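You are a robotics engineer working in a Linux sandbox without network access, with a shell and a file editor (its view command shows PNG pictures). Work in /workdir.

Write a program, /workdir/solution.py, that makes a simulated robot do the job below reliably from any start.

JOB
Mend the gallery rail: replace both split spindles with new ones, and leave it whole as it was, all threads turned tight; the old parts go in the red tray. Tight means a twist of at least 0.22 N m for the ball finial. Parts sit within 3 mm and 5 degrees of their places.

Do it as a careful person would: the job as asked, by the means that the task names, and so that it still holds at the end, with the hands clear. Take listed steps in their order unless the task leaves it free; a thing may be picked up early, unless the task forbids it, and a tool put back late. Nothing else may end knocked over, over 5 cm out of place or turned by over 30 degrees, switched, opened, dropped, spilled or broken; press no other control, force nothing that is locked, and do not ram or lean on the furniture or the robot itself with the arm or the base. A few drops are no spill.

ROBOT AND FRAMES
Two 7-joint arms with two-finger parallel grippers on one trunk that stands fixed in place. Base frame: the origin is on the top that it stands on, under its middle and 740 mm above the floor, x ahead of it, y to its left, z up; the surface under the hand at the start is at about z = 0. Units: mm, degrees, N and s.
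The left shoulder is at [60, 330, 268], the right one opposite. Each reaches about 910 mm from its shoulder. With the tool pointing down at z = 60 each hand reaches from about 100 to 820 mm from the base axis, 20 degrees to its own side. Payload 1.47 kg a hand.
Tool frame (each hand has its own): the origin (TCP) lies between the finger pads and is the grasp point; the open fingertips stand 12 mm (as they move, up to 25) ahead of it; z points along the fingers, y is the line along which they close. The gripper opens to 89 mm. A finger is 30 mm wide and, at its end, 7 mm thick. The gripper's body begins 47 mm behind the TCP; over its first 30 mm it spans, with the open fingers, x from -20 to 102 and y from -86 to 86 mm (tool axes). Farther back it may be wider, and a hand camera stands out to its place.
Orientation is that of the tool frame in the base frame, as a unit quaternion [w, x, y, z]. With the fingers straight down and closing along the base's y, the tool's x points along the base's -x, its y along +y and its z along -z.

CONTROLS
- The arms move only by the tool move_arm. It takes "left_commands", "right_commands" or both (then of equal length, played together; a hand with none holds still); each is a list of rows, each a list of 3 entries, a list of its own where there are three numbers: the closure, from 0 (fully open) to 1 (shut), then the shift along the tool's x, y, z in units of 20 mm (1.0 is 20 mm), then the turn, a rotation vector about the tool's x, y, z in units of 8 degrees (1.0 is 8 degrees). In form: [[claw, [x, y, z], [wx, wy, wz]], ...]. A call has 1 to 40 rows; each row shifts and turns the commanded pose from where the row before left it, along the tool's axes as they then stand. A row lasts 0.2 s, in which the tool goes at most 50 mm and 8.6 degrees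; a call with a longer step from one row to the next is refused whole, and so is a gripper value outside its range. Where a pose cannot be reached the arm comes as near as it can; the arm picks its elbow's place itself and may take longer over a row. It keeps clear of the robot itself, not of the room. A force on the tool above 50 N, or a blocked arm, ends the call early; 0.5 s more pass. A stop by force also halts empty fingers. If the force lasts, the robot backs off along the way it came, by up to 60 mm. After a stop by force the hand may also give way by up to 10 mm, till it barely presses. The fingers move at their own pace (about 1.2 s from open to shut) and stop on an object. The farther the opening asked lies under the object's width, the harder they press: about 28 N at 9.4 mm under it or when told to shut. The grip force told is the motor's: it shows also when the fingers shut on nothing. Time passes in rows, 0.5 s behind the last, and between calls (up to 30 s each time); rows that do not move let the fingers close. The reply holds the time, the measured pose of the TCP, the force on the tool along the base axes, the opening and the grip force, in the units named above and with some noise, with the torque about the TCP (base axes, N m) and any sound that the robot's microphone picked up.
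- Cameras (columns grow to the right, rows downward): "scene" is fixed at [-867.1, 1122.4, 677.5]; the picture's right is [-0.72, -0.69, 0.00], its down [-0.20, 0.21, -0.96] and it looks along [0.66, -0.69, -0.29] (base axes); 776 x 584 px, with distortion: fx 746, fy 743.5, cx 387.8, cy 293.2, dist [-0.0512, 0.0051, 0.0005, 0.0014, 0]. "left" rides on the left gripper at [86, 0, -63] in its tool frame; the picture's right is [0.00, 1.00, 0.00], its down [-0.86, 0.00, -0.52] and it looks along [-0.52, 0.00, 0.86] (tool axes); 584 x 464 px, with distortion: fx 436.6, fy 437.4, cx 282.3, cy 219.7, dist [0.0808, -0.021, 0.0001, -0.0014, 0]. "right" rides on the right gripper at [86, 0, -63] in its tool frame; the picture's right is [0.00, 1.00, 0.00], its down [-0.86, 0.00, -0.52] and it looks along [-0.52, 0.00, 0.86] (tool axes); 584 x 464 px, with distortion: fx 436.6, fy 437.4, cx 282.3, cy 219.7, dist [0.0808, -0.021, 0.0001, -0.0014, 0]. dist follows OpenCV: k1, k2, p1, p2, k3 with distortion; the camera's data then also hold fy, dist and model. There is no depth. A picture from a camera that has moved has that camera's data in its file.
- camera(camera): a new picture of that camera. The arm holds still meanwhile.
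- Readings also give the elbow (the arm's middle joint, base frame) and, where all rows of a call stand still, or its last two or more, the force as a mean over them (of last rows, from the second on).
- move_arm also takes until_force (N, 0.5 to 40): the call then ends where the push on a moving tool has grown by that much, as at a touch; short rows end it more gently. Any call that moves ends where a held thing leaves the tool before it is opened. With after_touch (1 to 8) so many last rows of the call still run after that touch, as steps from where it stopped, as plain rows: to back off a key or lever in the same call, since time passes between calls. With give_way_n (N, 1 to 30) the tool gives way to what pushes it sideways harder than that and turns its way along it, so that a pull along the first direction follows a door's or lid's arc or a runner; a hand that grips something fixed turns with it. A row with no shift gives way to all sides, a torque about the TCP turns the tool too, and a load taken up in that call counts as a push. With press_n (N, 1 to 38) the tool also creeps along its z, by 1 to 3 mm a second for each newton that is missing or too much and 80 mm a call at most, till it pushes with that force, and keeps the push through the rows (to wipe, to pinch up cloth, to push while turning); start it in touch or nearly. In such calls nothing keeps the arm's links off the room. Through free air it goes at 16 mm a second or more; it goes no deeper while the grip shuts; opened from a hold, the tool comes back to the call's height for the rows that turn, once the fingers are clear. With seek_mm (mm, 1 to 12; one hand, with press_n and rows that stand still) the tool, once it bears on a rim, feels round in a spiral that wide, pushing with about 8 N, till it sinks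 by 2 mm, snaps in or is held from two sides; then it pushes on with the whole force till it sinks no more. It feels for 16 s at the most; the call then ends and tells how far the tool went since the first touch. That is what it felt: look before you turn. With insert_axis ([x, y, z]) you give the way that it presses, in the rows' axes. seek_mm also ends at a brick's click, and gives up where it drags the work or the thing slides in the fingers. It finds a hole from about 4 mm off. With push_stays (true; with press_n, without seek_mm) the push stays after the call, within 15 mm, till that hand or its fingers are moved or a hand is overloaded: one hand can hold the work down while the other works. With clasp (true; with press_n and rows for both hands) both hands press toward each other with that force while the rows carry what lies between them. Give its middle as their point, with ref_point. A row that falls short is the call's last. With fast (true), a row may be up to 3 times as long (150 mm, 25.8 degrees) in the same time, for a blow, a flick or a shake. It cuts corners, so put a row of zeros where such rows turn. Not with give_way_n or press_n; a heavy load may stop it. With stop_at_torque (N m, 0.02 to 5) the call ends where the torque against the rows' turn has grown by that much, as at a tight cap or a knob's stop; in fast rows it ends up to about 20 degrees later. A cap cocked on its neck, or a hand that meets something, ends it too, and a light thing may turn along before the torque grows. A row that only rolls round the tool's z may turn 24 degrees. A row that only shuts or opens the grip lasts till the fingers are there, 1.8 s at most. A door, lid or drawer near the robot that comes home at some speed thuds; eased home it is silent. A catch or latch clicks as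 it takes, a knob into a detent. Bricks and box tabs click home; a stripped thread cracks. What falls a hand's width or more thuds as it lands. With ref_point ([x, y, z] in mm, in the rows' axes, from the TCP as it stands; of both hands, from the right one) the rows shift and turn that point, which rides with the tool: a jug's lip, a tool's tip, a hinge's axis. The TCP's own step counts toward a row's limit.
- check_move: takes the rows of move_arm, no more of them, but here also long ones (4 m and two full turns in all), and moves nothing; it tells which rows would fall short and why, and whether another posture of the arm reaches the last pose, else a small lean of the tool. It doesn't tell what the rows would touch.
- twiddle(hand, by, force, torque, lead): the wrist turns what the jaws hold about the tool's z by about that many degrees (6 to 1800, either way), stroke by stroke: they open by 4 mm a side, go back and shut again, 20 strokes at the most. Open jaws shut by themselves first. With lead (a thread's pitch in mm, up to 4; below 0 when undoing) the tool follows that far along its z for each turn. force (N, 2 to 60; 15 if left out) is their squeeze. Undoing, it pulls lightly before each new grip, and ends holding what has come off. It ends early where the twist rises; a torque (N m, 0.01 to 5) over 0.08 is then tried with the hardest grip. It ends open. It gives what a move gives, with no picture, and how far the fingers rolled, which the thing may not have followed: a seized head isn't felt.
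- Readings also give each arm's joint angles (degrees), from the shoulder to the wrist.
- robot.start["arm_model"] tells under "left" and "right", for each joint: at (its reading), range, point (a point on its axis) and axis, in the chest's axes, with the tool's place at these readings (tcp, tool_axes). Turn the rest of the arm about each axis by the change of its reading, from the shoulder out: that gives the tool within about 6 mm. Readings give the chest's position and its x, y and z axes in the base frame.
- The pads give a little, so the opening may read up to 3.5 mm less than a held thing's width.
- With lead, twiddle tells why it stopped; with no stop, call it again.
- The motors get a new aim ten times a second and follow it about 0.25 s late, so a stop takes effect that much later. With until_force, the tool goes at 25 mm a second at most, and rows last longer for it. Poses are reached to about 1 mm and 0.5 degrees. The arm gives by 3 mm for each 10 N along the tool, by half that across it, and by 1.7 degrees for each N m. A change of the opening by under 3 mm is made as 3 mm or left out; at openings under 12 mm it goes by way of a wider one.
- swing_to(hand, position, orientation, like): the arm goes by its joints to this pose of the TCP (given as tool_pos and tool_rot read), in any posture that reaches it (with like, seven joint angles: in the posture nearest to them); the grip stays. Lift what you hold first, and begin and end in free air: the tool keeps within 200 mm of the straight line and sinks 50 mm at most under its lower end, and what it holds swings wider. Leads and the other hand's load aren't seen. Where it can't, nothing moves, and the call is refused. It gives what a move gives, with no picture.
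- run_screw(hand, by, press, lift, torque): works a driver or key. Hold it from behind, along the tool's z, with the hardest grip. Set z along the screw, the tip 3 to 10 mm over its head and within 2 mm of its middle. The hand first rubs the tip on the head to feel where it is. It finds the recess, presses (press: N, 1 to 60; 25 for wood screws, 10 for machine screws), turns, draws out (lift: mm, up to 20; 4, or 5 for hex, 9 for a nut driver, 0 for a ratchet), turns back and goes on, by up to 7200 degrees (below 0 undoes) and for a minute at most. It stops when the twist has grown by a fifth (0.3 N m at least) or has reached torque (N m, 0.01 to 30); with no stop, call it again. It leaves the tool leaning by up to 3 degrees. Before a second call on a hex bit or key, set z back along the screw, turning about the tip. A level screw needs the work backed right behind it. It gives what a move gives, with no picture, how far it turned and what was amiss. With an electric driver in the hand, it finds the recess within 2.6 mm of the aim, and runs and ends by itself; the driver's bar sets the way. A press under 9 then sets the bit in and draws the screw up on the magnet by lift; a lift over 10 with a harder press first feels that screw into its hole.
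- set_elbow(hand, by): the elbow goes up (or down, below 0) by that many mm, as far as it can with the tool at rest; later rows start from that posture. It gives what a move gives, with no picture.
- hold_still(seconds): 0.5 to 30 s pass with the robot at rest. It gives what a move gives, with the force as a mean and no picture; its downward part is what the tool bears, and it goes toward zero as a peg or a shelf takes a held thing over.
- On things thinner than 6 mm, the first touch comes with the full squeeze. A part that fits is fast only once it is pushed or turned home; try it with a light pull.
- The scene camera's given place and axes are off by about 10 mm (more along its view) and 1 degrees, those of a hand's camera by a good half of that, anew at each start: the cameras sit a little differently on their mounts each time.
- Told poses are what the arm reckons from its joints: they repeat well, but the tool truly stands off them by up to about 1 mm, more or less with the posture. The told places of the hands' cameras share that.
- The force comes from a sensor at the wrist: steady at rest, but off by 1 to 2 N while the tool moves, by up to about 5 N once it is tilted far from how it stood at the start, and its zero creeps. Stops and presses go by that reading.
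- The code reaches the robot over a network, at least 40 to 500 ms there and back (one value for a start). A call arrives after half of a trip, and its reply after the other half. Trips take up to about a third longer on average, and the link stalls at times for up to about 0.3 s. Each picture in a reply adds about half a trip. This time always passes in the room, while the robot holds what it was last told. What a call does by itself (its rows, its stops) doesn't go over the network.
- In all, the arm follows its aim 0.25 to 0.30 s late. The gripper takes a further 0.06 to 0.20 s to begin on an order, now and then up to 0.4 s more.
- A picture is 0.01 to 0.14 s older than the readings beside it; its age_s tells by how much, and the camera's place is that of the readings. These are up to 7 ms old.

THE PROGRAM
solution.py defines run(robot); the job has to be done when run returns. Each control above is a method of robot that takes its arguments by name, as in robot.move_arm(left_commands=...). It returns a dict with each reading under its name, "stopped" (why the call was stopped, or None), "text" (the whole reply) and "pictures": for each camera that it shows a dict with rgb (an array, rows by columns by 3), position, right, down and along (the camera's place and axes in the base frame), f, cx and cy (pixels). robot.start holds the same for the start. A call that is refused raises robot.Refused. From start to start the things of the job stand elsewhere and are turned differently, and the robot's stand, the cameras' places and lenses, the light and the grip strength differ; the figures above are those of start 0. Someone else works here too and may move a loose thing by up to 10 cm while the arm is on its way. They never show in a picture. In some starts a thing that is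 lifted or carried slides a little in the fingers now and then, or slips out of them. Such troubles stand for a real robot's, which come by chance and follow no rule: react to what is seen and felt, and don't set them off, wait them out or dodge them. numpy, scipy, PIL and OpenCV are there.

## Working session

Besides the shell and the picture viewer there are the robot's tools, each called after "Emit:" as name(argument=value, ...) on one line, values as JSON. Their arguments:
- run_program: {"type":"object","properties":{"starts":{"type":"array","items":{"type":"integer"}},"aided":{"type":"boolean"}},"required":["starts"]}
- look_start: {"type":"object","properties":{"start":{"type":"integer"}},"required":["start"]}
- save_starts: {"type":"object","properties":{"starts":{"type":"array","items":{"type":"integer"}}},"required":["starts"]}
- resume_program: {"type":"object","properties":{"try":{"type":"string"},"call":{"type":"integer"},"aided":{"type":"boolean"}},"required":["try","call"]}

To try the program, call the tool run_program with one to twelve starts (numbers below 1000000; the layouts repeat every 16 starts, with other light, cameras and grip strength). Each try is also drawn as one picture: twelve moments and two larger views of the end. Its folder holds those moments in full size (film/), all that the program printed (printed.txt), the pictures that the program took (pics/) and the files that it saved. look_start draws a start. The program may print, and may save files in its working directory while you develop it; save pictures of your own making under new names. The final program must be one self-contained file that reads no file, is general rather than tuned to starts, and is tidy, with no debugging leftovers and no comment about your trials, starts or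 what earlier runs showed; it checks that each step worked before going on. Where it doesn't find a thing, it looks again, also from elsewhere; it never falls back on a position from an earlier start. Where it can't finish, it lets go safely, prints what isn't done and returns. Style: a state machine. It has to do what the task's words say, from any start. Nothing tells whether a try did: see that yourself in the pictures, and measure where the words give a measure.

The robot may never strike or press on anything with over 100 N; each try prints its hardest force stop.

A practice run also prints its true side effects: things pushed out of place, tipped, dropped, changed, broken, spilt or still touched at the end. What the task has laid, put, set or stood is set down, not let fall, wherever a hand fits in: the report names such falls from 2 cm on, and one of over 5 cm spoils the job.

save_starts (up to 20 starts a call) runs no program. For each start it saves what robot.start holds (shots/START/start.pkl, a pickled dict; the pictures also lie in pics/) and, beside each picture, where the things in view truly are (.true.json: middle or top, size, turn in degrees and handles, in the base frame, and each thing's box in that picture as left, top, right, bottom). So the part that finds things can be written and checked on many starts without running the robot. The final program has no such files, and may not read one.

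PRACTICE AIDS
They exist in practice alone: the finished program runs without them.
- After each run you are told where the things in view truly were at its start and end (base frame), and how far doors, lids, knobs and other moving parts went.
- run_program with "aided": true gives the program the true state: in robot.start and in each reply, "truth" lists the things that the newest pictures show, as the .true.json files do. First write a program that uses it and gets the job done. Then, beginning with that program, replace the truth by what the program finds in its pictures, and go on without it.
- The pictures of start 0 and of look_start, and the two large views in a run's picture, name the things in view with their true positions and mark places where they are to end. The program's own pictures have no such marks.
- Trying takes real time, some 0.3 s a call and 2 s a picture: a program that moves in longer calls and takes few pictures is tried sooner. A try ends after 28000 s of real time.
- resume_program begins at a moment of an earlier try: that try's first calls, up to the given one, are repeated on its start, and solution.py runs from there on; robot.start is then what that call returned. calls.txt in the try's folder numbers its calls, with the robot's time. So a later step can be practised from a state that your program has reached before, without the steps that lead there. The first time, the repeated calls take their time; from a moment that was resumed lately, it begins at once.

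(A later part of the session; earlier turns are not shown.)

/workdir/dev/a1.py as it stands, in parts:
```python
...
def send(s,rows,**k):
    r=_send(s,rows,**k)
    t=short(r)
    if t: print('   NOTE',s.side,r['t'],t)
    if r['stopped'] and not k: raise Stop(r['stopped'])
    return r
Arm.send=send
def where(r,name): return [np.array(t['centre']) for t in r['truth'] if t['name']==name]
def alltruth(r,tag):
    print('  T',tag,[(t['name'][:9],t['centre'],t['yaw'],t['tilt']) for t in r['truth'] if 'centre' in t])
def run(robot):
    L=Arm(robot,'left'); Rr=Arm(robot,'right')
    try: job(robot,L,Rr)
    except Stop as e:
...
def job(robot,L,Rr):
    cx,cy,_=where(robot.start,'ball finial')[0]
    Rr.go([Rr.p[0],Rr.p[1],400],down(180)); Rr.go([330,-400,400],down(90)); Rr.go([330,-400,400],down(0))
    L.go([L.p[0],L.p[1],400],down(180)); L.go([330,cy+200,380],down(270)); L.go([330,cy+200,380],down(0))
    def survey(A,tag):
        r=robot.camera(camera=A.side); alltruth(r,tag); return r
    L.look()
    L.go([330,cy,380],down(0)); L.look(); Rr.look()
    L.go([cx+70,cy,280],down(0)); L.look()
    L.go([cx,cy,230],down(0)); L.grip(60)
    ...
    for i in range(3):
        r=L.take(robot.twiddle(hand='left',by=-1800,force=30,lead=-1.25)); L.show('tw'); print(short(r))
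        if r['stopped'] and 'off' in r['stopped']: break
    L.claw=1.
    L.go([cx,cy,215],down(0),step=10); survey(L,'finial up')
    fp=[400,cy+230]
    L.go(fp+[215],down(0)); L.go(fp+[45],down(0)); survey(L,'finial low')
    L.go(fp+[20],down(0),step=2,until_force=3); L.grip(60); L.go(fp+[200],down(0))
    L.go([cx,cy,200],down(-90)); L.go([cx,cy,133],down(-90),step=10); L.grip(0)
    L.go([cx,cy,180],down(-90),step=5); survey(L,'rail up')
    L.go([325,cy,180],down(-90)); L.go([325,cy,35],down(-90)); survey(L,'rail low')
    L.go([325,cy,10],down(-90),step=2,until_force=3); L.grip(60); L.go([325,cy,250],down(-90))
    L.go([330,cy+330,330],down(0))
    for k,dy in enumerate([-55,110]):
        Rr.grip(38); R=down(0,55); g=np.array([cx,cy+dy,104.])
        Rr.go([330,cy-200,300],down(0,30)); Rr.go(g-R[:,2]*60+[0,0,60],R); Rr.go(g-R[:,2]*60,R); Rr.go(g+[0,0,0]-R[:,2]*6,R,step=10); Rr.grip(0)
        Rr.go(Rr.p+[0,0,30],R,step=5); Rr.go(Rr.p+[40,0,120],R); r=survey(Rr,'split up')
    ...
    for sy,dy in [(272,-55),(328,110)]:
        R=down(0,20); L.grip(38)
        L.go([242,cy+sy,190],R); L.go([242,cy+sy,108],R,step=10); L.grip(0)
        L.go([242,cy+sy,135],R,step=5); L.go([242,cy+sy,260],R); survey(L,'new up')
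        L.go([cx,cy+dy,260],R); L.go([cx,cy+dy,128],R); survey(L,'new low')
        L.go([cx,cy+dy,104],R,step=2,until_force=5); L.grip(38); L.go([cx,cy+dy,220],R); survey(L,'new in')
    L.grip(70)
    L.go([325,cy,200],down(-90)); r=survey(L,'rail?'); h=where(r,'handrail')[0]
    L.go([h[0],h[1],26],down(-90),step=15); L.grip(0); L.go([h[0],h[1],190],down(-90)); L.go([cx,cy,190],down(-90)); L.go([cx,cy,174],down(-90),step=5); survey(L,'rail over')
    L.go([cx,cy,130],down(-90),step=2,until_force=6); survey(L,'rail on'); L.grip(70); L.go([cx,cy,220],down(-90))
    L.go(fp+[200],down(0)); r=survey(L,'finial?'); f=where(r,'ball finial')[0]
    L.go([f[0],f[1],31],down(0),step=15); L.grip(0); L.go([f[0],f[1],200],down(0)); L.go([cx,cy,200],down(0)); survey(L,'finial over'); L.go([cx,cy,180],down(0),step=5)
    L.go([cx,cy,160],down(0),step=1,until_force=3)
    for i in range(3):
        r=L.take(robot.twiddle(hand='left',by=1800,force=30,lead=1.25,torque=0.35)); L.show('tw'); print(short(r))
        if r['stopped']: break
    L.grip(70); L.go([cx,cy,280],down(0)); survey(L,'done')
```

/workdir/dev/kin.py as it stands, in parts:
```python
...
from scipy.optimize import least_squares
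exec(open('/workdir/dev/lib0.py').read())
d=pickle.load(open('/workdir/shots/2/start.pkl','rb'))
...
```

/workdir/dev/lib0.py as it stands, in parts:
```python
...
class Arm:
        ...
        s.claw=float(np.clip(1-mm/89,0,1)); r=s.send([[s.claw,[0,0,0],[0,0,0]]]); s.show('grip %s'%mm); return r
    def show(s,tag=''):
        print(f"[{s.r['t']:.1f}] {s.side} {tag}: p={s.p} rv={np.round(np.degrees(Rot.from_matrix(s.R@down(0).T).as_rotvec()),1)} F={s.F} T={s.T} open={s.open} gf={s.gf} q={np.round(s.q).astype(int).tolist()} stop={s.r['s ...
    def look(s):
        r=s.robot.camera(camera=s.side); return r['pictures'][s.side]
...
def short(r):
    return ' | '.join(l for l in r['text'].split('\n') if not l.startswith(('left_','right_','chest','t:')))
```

Emit:
run_program(starts=[2], aided=true)

```text
start 2: the program crashed; ended at 305 s after 65 calls; force stops 0; side effects: gallery split1 is still touched; picture: runs/008_start2/film.png
truly, at the start (base frame, mm): turned spindle middle [205.0, 240.0, 67.0], turned -90.0 degrees; turned spindle middle [242.0, 403.0, 65.0], turned -90.0 degrees; turned spindle middle [205.0, 130.0, 67.0], turned -90.0 degrees; turned spindle middle [242.0, 347.0, 65.0], turned -90.0 degrees; turned spindle middle [205.0, -35.0, 67.0], turned -90.0 degrees; turned spindle middle [205.0, -90.0, 67.0], turned -90.0 degrees; handrail middle [205.0, 75.0, 122.0], turned -90.0 degrees; ball finial middle [205.0, 75.0, 157.0], turned -90.0 degrees; split spindle middle [205.0, 185.0, 67.0], turned -90.0 degrees; split spindle middle [205.0, 20.0, 67.0], turned -90.0 degrees; scrap tray top [275.0, -245.0, 4.0], turned -90.0 degrees; gallery rail base middle [205.0, 75.0, 72.0], turned -90.0 degrees; red tray middle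 [275.0, -245.0, 20.0], turned -90.0 degrees
truly, at the end (base frame, mm): turned spindle middle [205.0, 239.0, 67.0], turned -90.0 degrees; turned spindle middle [242.0, 403.0, 65.0], turned -90.0 degrees; turned spindle middle [205.0, 129.0, 67.0], turned -90.0 degrees; turned spindle middle [242.0, 347.0, 65.0], turned -90.0 degrees; turned spindle middle [204.0, -35.0, 67.0], turned -90.0 degrees; turned spindle middle [204.0, -90.0, 67.0], turned -90.0 degrees; handrail middle [324.0, 74.0, 10.0], turned -90.0 degrees; ball finial middle [400.0, 304.0, 25.0], turned -90.0 degrees; split spindle middle [244.0, 184.0, 217.0], turned -91.0 degrees; split spindle middle [282.0, -272.0, 15.0], turned 89.0 degrees; gallery rail base middle [204.0, 74.0, 72.0], turned -90.0 degrees
-1.4  2.9  0.3] T=[-0.22 -0.17  0.29] open=38.1 gf=0.1 q=[22, 54, 50, 71, 11, 94, 66] stop=None pics=[]
   NOTE right 297.5 right joints allow a turn about the tool's z of: [130.0, -270.0]
[297.5] right go [254.1 185.  138.4]: p=[254.3 184.9 139.2] rv=[ 0.1 55.1 -0.2] F=[-1.6  2.6  0.2] T=[-0.19 -0.19  0.27] open=38.1 gf=0.0 q=[22, 58, 49, 74, 8, 89, 62] stop=None pics=[]
   NOTE right 299.4 right joints allow a turn about the tool's z of: [130.0, -270.0]
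[299.4] right go [209.9 185.  107.4]: p=[210.2 185.1 107.7] rv=[-0.1 55.   0.2] F=[-1.3  3.3  0.3] T=[-0.25 -0.17  0.35] open=38.1 gf=0.0 q=[22, 57, 49, 84, 9, 80, 61] stop=None pics=[]
   NOTE right 300.8 right joints allow a turn about the tool's z of: [130.0, -270.0]
[300.8] right grip 0: p=[209.9 185.2 107.4] rv=[-0.1 55.1  0.2] F=[-1.4  3.2  0.1] T=[-0.24 -0.14  0.34] open=18.5 gf=27.9 q=[22, 57, 49, 84, 9, 80, 61] stop=None pics=[]
   NOTE right 302.7 right joints allow a turn about the tool's z of: [130.0, -280.0]
[302.7] right go [209.9 185.2 137.4]: p=[210.5 185.2 137.3] rv=[-0.1 55.   0.1] F=[-1.9  3.  -0.2] T=[-0.23 -0.18  0.32] open=18.5 gf=27.3 q=[21, 54, 51, 84, 10, 82, 63] stop=None pics=[]
   NOTE right 304.3 right joints allow a turn about the tool's z of: [120.0, -280.0]
[304.3] right go [250.5 185.2 257.3]: p=[249.6 184.5 257.7] rv=[ 0.2 54.8  0. ] F=[-1.4  3.1 -0.2] T=[-0.24 -0.14  0.33] open=18.5 gf=28.0 q=[21, 51, 54, 68, 12, 99, 70] stop=None pics=[]
  T split up [('turned sp', [205.0, 239.0, 67.0], -90.0, 0), ('turned sp', [242.0, 403.0, 65.0], -90.0, 0), ('turned sp', [205.0, 129.0, 67.0], -90.0, 0), ('turned sp', [242.0, 347.0, 65.0], -90.0, 0), ('turned sp', [204.0, -35.0, 67.0], -90.0, 0), ('turned sp', [204.0, -90.0, 67.0], -90.0, 0), ('handrail', [324.0, 74.0, 10.0], -90.0, 0), ('ball fini', [400.0, 304.0, 25.0], -90.0, 0), ('split spi', [244.0, 184.0, 217.0], -91.0, 0), ('split spi', [282.0, -272.0, 15.0], 89.0, 92), ('gallery r', [204.0, 74.0, 72.0], -90.0, 0)]
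Traceback (most recent call last):
  File "solution.py", line 68, in run
    try: job(robot,L,Rr)
         ~~~^^^^^^^^^^^^
  File "solution.py", line 99, in job
    t=where(r,'red tray')[0]; tp=np.array([t[0]+40,t[1]+(25 if k else -25),0])
      ~~~~~~~~~~~~~~~~~~~^^^
IndexError: list index out of range
```

```bash
cd /workdir; grep -v "^  T" runs/008*/printed.txt | grep -B1 -A1 -E "NOTE|tw:|STOP" | cut -c1-250
```

```text
   NOTE right 1.1 right joints allow a turn about the tool's z of: [360.0, -40.0]
[1.1] right go [319.6 -24.8 400. ]: p=[319.2 -24.5 400.1] rv=[  0.   -0.2 179.9] F=[-0.2 -0.2 -0.1] T=[ 0.02 -0.04  0.  ] open=88.8 gf=0.0 q=[27, -14, 19, 103, 5, 91, -135] stop=None pics=[]
   NOTE right 4.3 right joints allow a turn about the tool's z of: [360.0, -160.0]
[4.3] right go [ 330 -400  400]: p=[ 331.4 -400.6  400.9] rv=[ 0.1  0.  89.8] F=[-0.1  0.   0. ] T=[-0.01 -0.01 -0.01] open=88.8 gf=0.1 q=[-3, -36, -7, 120, -4, 96, -99] stop=None pics=[]
   NOTE right 7.4 right joints allow a turn about the tool's z of: [280.0, -250.0]
[7.4] right go [ 330 -400  400]: p=[ 329.8 -399.9  399.8] rv=[-0.3  0.1  0.2] F=[-0.1  0.4 -0.3] T=[-0.07 -0.01  0.  ] open=88.8 gf=0.1 q=[-29, -37, 9, 120, 5, 96, -21] stop=None pics=[]
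   NOTE left 8.2 left joints allow a turn about the tool's z of: [110.0, -360.0]
[8.2] left go [301.8 250.  400. ]: p=[301.8 250.6 399.7] rv=[  -0.    -0.  -179.9] F=[-0.1  0.   0.4] T=[ 0.01 -0.02 -0.02] open=88.8 gf=0.0 q=[64, -48, -24, 122, -18, 102, -136] stop=None pics=[]
   NOTE left 11.3 left joints allow a turn about the tool's z of: [190.0, -340.0]
[11.3] left go [330. 275. 380.]: p=[330.  274.9 381.2] rv=[ -0.    0.1 -90.1] F=[ 0.  -0.1  0.2] T=[0.02 0.   0.01] open=88.8 gf=0.1 q=[35, -40, -14, 124, -9, 94, -67] stop=None pics=[]
   NOTE left 14.3 left joints allow a turn about the tool's z of: [280.0, -250.0]
[14.3] left go [330. 275. 380.]: p=[330.  275.2 379.7] rv=[ 0.   0.2 -0.1] F=[ 0.1 -0.2  0.3] T=[ 0.02  0.02 -0.01] open=88.8 gf=0.1 q=[11, -38, 0, 125, 0, 93, 11] stop=None pics=[]
   NOTE left 16.6 left joints allow a turn about the tool's z of: [220.0, -200.0]
[16.6] left go [330.  75. 380.]: p=[329.9  74.2 380. ] rv=[-0.1 -0.1  0.3] F=[-0.3  0.1  0.2] T=[-0.02 -0.04 -0.01] open=88.8 gf=0.0 q=[15, -22, 22, 112, 8, 88, 36] stop=None pics=[]
   NOTE left 18.4 left joints allow a turn about the tool's z of: [290.0, -170.0]
[18.4] left go [275.  75. 280.]: p=[275.2  76.  280. ] rv=[-0.1  0.  -0.2] F=[ 0.  -0.1  0.3] T=[ 0.02 -0.01  0.  ] open=88.8 gf=0.0 q=[19, -32, 25, 135, 13, 75, 37] stop=None pics=[]
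   NOTE left 19.8 left joints allow a turn about the tool's z of: [310.0, -170.0]
[19.8] left go [205.  75. 230.]: p=[205.4  75.1 229.1] rv=[ 0.  -0.2  0.1] F=[ 0.1  0.3 -0.2] T=[-0.04  0.    0.02] open=88.8 gf=0.0 q=[26, -41, 29, 148, 20, 71, 42] stop=None pics=[]
   NOTE left 21.3 left joints allow a turn about the tool's z of: [310.0, -170.0]
[21.3] left grip 60: p=[205.8  75.1 229.3] rv=[ 0.1 -0.2  0.3] F=[ 0.2 -0.1  0. ] T=[ 0.02  0.02 -0.01] open=59.9 gf=0.0 q=[25, -41, 29, 148, 20, 71, 42] stop=None pics=[]
   NOTE left 23.3 left joints allow a turn about the tool's z of: [290.0, -170.0]
[23.3] left go [205.  75. 163.]: p=[205.1  74.9 162.6] rv=[ 0.1 -0.1 -0.2] F=[-0.1  0.   0. ] T=[ 0.   -0.01  0.01] open=59.9 gf=0.2 q=[26, -37, 34, 156, 23, 58, 41] stop=None pics=[]
[91.6] left tw: p=[204.9  75.1 166.3] rv=[ -0.5   0.8 149.4] F=[ 0.  -0.3  0.1] T=[0.04 0.   0.  ] open=48.7 gf=0.0 q=[0, -55, 54, 153, 45, 72, 172] stop=None pics=[]
fingers rolled: -870.0 | strokes: 6
[156.3] left tw: p=[204.9  75.1 168.7] rv=[ -1.1  -0.5 149.5] F=[-0.2  0.1 -0.1] T=[-0.01 -0.03  0.  ] open=48.7 gf=0.1 q=[-2, -58, 56, 153, 46, 74, 171] stop=None pics=[]
fingers rolled: -720.0 | strokes: 5
[217.8] left tw: p=[204.1  74.5 176.5] rv=[ -0.2   0.2 149.4] F=[-0.1  0.1 -0.3] T=[ 0.   -0.02  0.  ] open=33.3 gf=28.1 q=[-3, -59, 55, 152, 46, 77, 170] stop=it has come off its thread and is still held pics=[]
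fingers rolled: -720.0 | strokes: 5 | stopped: it has come off its thread and is still held
   NOTE left 222.3 left joints allow a turn about the tool's z of: [310.0, -170.0]
[222.3] left go [205.  75. 215.]: p=[205.2  75.4 214.2] rv=[-0.1  0.2  0.1] F=[-0.1  0.  -0.7] T=[0.02 0.   0.  ] open=33.3 gf=27.6 q=[28, -40, 28, 150, 19, 68, 43] stop=None pics=[]
   NOTE left 225.4 left joints allow a turn about the tool's z of: [240.0, -230.0]
[225.4] left go [400. 305. 215.]: p=[400.1 305.5 216. ] rv=[ 0.  -0.1  0.2] F=[ 0.   0.  -0.1] T=[0.01 0.   0.  ] open=33.3 gf=27.9 q=[8, -24, -4, 143, -2, 62, 6] stop=None pics=[]
   NOTE left 227.4 left joints allow a turn about the tool's z of: [180.0, -170.0]
[227.4] left go [400. 305.  45.]: p=[398.9 304.9  44.8] rv=[ 0.  -0.1 -0.2] F=[-0.3 -0.2  0.1] T=[ 0.04 -0.04  0.01] open=33.3 gf=27.6 q=[8, -2, -4, 156, 0, 27, 4] stop=None pics=[]
   NOTE left 230.0 left joints allow a turn about the tool's z of: [180.0, -170.0] | stopped in row 9 (left hand): the force on the tool changed by as much as was asked; the commanded pose now lies on the row's line, as far along as the tool got
[230.0] left go [400. 305.  20.]: p=[399.8 305.5  32. ] rv=[ 0.  -0.1 -0.5] F=[0.  0.  0.8] T=[-0.03 -0.03 -0.01] open=33.3 gf=28.2 q=[8, 0, -4, 156, 0, 24, 4] stop=stopped in row 9 (left hand): the force on the tool changed by as much as was asked; 
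   NOTE left 231.5 left joints allow a turn about the tool's z of: [180.0, -170.0]
[231.5] left grip 60: p=[400.5 304.7  31.9] rv=[0.  0.  0.2] F=[0.  0.4 0.1] T=[-0.05 -0.02  0.  ] open=59.6 gf=0.0 q=[8, 1, -4, 156, 0, 24, 4] stop=None pics=[]
   NOTE left 233.3 left joints allow a turn about the tool's z of: [230.0, -230.0]
[233.3] left go [400. 305. 200.]: p=[399.3 305.3 199.9] rv=[ 0.1  0.2 -0.5] F=[-0.4  0.4 -0.4] T=[-0.02 -0.07  0.  ] open=59.6 gf=0.2 q=[8, -24, -3, 145, -2, 59, 5] stop=None pics=[]
   NOTE left 236.4 left joints allow a turn about the tool's z of: [210.0, -260.0]
[236.4] left go [205.  75. 200.]: p=[205.3  74.1 199.5] rv=[  0.1  -0.1 -90. ] F=[0.2 0.4 0. ] T=[-0.03  0.04  0.  ] open=59.6 gf=0.1 q=[47, -35, 12, 152, 8, 62, -36] stop=None pics=[]
   NOTE left 238.4 left joints allow a turn about the tool's z of: [190.0, -250.0]
[238.4] left go [205.  75. 133.]: p=[206.   75.  132.9] rv=[ -0.1   0.1 -89.8] F=[-0.4  0.4  0. ] T=[-0.04 -0.05  0.  ] open=59.6 gf=0.1 q=[47, -28, 14, 159, 9, 48, -36] stop=None pics=[]
   NOTE left 239.9 left joints allow a turn about the tool's z of: [190.0, -250.0]
[239.9] left grip 0: p=[205.7  75.1 133. ] rv=[ -0.1   0.1 -89.8] F=[-0.1  0.6  0.4] T=[-0.06  0.03  0.  ] open=38.9 gf=27.4 q=[47, -28, 14, 159, 9, 48, -36] stop=None pics=[]
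   NOTE left 242.6 left joints allow a turn about the tool's z of: [210.0, -260.0]
[242.6] left go [205.  75. 180.]: p=[204.4  75.4 179.6] rv=[ -0.1   0.1 -89.8] F=[-0.2  0.3 -1.7] T=[-0.03 -0.03  0.  ] open=38.9 gf=28.3 q=[47, -34, 13, 155, 8, 58, -36] stop=None pics=[]
   NOTE left 244.4 left joints allow a turn about the tool's z of: [130.0, -270.0]
[244.4] left go [325.  75. 180.]: p=[325.7  75.  180.6] rv=[  0.5  -0.3 -90. ] F=[-0.1  0.  -2.2] T=[ 0.01 -0.04  0.  ] open=38.9 gf=27.8 q=[39, -16, 5, 142, 1, 54, -47] stop=None pics=[]
   NOTE left 246.1 left joints allow a turn about the tool's z of: [130.0, -220.0]
[246.1] left go [325.  75.  35.]: p=[324.5  74.   34.9] rv=[ -0.1  -0.  -90. ] F=[-0.2  0.4 -2.1] T=[-0.04 -0.04  0.  ] open=38.9 gf=27.7 q=[38, 4, 6, 150, -1, 26, -46] stop=None pics=[]
   NOTE left 248.4 left joints allow a turn about the tool's z of: [130.0, -220.0] | stopped in row 8 (left hand): the force on the tool changed by as much as was asked; the commanded pose now lies on the row's line, as far along as the tool got
[248.4] left go [325.  75.  10.]: p=[324.4  74.1  24.5] rv=[ -0.1  -0.1 -90. ] F=[ 0.1  0.1 -1.6] T=[0.01 0.   0.  ] open=38.9 gf=28.6 q=[38, 6, 6, 150, -1, 24, -45] stop=stopped in row 8 (left hand): the force on the tool changed by as much as was a
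   NOTE left 249.7 left joints allow a turn about the tool's z of: [130.0, -220.0]
[249.7] left grip 60: p=[323.8  74.7  24.4] rv=[ -0.1  -0.1 -90. ] F=[ 0.   0.1 -0.2] T=[ 0.01  0.   -0.01] open=59.9 gf=0.1 q=[38, 6, 6, 150, -1, 24, -45] stop=None pics=[]
   NOTE left 252.0 left joints allow a turn about the tool's z of: [190.0, -270.0]
[252.0] left go [325.  75. 250.]: p=[325.1  74.8 250. ] rv=[ -0.   -0.1 -90. ] F=[ 0.   0.2 -0.4] T=[-0.01  0.01 -0.01] open=59.9 gf=0.0 q=[38, -21, 6, 134, 2, 67, -48] stop=None pics=[]
   NOTE left 255.0 left joints allow a turn about the tool's z of: [250.0, -280.0]
[255.0] left go [330. 405. 330.]: p=[330.8 405.  331. ] rv=[-0.2  0.1 -0.2] F=[ 0.   0.1 -0.2] T=[ 0.   -0.01  0.  ] open=59.9 gf=0.0 q=[2, -40, -12, 133, -8, 86, -7] stop=None pics=[]
   NOTE right 256.7 right joints allow a turn about the tool's z of: [280.0, -250.0]
[256.7] right grip 38: p=[ 329.8 -399.9  399.8] rv=[-0.3  0.1  0.3] F=[-0.4  0.7 -0.2] T=[-0.12 -0.07  0.  ] open=38.4 gf=0.1 q=[-29, -37, 9, 120, 5, 96, -21] stop=None pics=[]
   NOTE right 260.1 right joints allow a turn about the tool's z of: [210.0, -200.0]
[260.1] right go [ 330. -125.  300.]: p=[ 330.7 -125.7  299.7] rv=[ 0.1 30.2 -0.1] F=[-0.9  2.1  0.1] T=[-0.27 -0.13  0.12] open=38.4 gf=0.0 q=[-21, -8, 45, 110, 17, 103, 22] stop=None pics=[]
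   NOTE right 262.2 right joints allow a turn about the tool's z of: [140.0, -280.0]
[262.2] right go [254.1  20.  198.4]: p=[253.2  19.8 198.2] rv=[-0.2 54.9  0.4] F=[-1.5  3.1  0.1] T=[-0.24 -0.17  0.31] open=38.4 gf=0.1 q=[-4, 29, 52, 107, 18, 92, 47] stop=None pics=[]
   NOTE right 264.0 right joints allow a turn about the tool's z of: [140.0, -280.0]
[264.0] right go [254.1  20.  138.4]: p=[253.8  20.2 139.1] rv=[ 0.  54.9 -0.1] F=[-1.8  3.   0.2] T=[-0.23 -0.2   0.32] open=38.4 gf=0.0 q=[-1, 34, 48, 110, 15, 85, 45] stop=None pics=[]
   NOTE right 265.9 right joints allow a turn about the tool's z of: [140.0, -280.0]
[265.9] right go [209.9  20.  107.4]: p=[210.6  19.7 107.1] rv=[ 0.  54.9 -0.1] F=[-1.4  3.1  0.1] T=[-0.23 -0.16  0.32] open=38.4 gf=0.0 q=[0, 33, 49, 118, 17, 77, 43] stop=None pics=[]
   NOTE right 267.4 right joints allow a turn about the tool's z of: [140.0, -280.0]
[267.4] right grip 0: p=[210.5  19.7 107.2] rv=[ 0.1 54.9  0. ] F=[-1.5  3.3  0.1] T=[-0.25 -0.15  0.34] open=18.5 gf=28.1 q=[0, 33, 49, 118, 17, 76, 43] stop=None pics=[]
   NOTE right 269.2 right joints allow a turn about the tool's z of: [140.0, -280.0]
[269.2] right go [210.5  19.7 137.2]: p=[210.9  20.1 137.3] rv=[ 0.1 54.8  0. ] F=[-1.6  3.2  0. ] T=[-0.25 -0.17  0.32] open=18.5 gf=27.9 q=[-1, 29, 51, 118, 19, 80, 44] stop=None pics=[]
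   NOTE right 270.9 right joints allow a turn about the tool's z of: [130.0, -290.0]
[270.9] right go [250.9  20.1 257.3]: p=[251.2  20.2 257. ] rv=[-0.2 55.3  0. ] F=[-1.6  2.7 -0.7] T=[-0.19 -0.09  0.28] open=18.5 gf=27.8 q=[-6, 24, 54, 103, 22, 100, 49] stop=None pics=[]
   NOTE right 274.3 right joints allow a turn about the tool's z of: [180.0, -180.0]
[274.3] right go [ 315. -270.  250.]: p=[ 314.3 -269.6  249.8] rv=[-0.1  0.  89.9] F=[-0.6  0.4 -0.5] T=[-0.08 -0.08  0.01] open=18.5 gf=28.2 q=[-9, -46, 17, 149, 13, 76, -90] stop=None pics=[]
   NOTE right 277.4 right joints allow a turn about the tool's z of: [360.0, -10.0]
[277.4] right go [ 315. -270.  200.]: p=[ 315.5 -270.2  200.3] rv=[ 31.5   0.2 177.1] F=[-0.9  1.5  0.2] T=[-0.21 -0.16  0.05] open=18.5 gf=27.9 q=[11, -22, -1, 142, 3, 80, -170] stop=None pics=[]
   NOTE right 279.3 right joints allow a turn about the tool's z of: [350.0, 0.0]
[279.3] right go [ 315. -270.   60.]: p=[ 314.7 -269.8   60.1] rv=[ 31.5  -0.2 176.9] F=[-1.1  1.2 -0.2] T=[-0.16 -0.16  0.04] open=18.5 gf=27.6 q=[12, -6, -2, 153, 5, 52, -173] stop=None pics=[]
   NOTE right 282.3 right joints allow a turn about the tool's z of: [350.0, 0.0] | stopped in row 11 (right hand): the force on the tool changed by as much as was asked; the commanded pose now lies on the row's line, as far along as the tool got
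[282.3] right go [ 315. -270.   15.]: p=[ 315.1 -269.6   42. ] rv=[ -30.9    0.5 -177. ] F=[-0.9  1.6  0.3] T=[-0.23 -0.16  0.07] open=18.5 gf=28.0 q=[12, -2, -2, 154, 5, 48, -174] stop=stopped in row 11 (right hand): the force on the tool changed by
   NOTE right 283.8 right joints allow a turn about the tool's z of: [350.0, 0.0]
[283.8] right grip 38: p=[ 315.2 -269.6   42.1] rv=[ -30.9    0.5 -177. ] F=[-0.9  1.6  0.5] T=[-0.23 -0.15  0.07] open=38.1 gf=0.2 q=[12, -2, -2, 154, 5, 48, -174] stop=None pics=[]
   NOTE right 285.8 right joints allow a turn about the tool's z of: [270.0, -90.0]
[285.8] right go [ 315. -270.  250.]: p=[ 314.6 -268.6  250.5] rv=[ -0.2   0.5 179.7] F=[-0.2  0.5  0.2] T=[-0.08 -0.05  0.  ] open=38.1 gf=0.0 q=[15, -44, -1, 150, -1, 74, -165] stop=None pics=[]
   NOTE right 289.1 right joints allow a turn about the tool's z of: [210.0, -200.0]
[289.1] right go [ 330. -175.  300.]: p=[ 330.3 -175.   299.8] rv=[ 0.   0.3 90.2] F=[-0.5  0.5  0. ] T=[-0.09 -0.08  0.01] open=38.1 gf=0.1 q=[-3, -37, 24, 134, 14, 80, -75] stop=None pics=[]
   NOTE right 290.0 right joints allow a turn about the tool's z of: [210.0, -200.0]
[290.0] right grip 38: p=[ 330.2 -175.1  299.8] rv=[ 0.   0.1 90.4] F=[-0.4  0.6  0.1] T=[-0.1  -0.06  0.  ] open=38.1 gf=0.0 q=[-2, -37, 24, 134, 14, 80, -76] stop=None pics=[]
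   NOTE right 293.1 right joints allow a turn about the tool's z of: [210.0, -200.0]
[293.1] right go [ 330. -125.  300.]: p=[ 330.7 -125.5  300.8] rv=[ 0.1 30.   0.1] F=[-0.8  1.6  0.5] T=[-0.2  -0.15  0.08] open=38.1 gf=0.0 q=[-26, -8, 49, 110, 18, 103, 21] stop=None pics=[]
   NOTE right 296.4 right joints allow a turn about the tool's z of: [120.0, -270.0]
[296.4] right go [254.1 185.  198.4]: p=[254.4 186.1 197.6] rv=[ 0.1 55.  -0.2] F=[-1.4  2.9  0.3] T=[-0.22 -0.17  0.29] open=38.1 gf=0.1 q=[22, 54, 50, 71, 11, 94, 66] stop=None pics=[]
   NOTE right 297.5 right joints allow a turn about the tool's z of: [130.0, -270.0]
[297.5] right go [254.1 185.  138.4]: p=[254.3 184.9 139.2] rv=[ 0.1 55.1 -0.2] F=[-1.6  2.6  0.2] T=[-0.19 -0.19  0.27] open=38.1 gf=0.0 q=[22, 58, 49, 74, 8, 89, 62] stop=None pics=[]
   NOTE right 299.4 right joints allow a turn about the tool's z of: [130.0, -270.0]
[299.4] right go [209.9 185.  107.4]: p=[210.2 185.1 107.7] rv=[-0.1 55.   0.2] F=[-1.3  3.3  0.3] T=[-0.25 -0.17  0.35] open=38.1 gf=0.0 q=[22, 57, 49, 84, 9, 80, 61] stop=None pics=[]
   NOTE right 300.8 right joints allow a turn about the tool's z of: [130.0, -270.0]
[300.8] right grip 0: p=[209.9 185.2 107.4] rv=[-0.1 55.1  0.2] F=[-1.4  3.2  0.1] T=[-0.24 -0.14  0.34] open=18.5 gf=27.9 q=[22, 57, 49, 84, 9, 80, 61] stop=None pics=[]
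   NOTE right 302.7 right joints allow a turn about the tool's z of: [130.0, -280.0]
[302.7] right go [209.9 185.2 137.4]: p=[210.5 185.2 137.3] rv=[-0.1 55.   0.1] F=[-1.9  3.  -0.2] T=[-0.23 -0.18  0.32] open=18.5 gf=27.3 q=[21, 54, 51, 84, 10, 82, 63] stop=None pics=[]
   NOTE right 304.3 right joints allow a turn about the tool's z of: [120.0, -280.0]
[304.3] right go [250.5 185.2 257.3]: p=[249.6 184.5 257.7] rv=[ 0.2 54.8  0. ] F=[-1.4  3.1 -0.2] T=[-0.24 -0.14  0.33] open=18.5 gf=28.0 q=[21, 51, 54, 68, 12, 99, 70] stop=None pics=[]
```

```bash
cd /workdir; python3 - <<'EOF'
s=open('dev/lib0.py').read()
s=s.replace("startswith(('left_','right_','chest','t:'))","startswith(('left_','right_','chest','t:','left joints','right joints'))")
s=s.replace("""    def show(s,tag=''):
        print(""","""    def show(s,tag=''):
        open('log.txt','a').write('\\n'+""")
open('dev/lib0.py','w').write(s)
s=open('dev/a1.py').read()
s=s.replace("""def where(r,name): return [np.array(t['centre']) for t in r['truth'] if t['name']==name]""",
"""SEEN={}
def where(r,name):
    x=[np.array(t['centre']) for t in r['truth'] if t['name']==name]
    if x: SEEN[name]=x
    return SEEN[name]
LAST=[]""")
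s=s.replace("""    print('  T',tag,[(t['name'][:9],t['centre'],t['yaw'],t['tilt']) for t in r['truth'] if 'centre' in t])""",
"""    out=[]
    for t in r['truth']:
        if 'centre' not in t: continue
        where(r,t['name'])
        if not any(n==t['name'] and np.abs(np.array(c)-t['centre']).max()<2 and abs(tl-t['tilt'])<2 for n,c,tl in LAST):
            LAST.append((t['name'],t['centre'],t['tilt'])); out.append((t['name'][:6],[int(v) for v in t['centre']],int(t['yaw']),t['tilt']))
    if tag!='start': print('T',tag,*out)""")
s=s.replace("    cx,cy,_=where","    alltruth(robot.start,'start'); cx,cy,_=where")
s=s.replace("if t: print('   NOTE',s.side,r['t'],t)","if t and 'as was asked' not in t: print('   NOTE',s.side,r['t'],t)")
s=s.replace("t=where(r,'red tray')[0]","t=SEEN.get('red tray',[[275,cy-320]])[0]")
s=s.replace("[cx,cy,133]","[cx,cy,137.5]").replace("h[1],26]","h[1],25.5]").replace("[cx,cy,174]","[cx,cy,176]")
open('dev/a1.py','w').write(s)
EOF
cat dev/lib0.py dev/a1.py > solution.py
```

```text
(no output)
```

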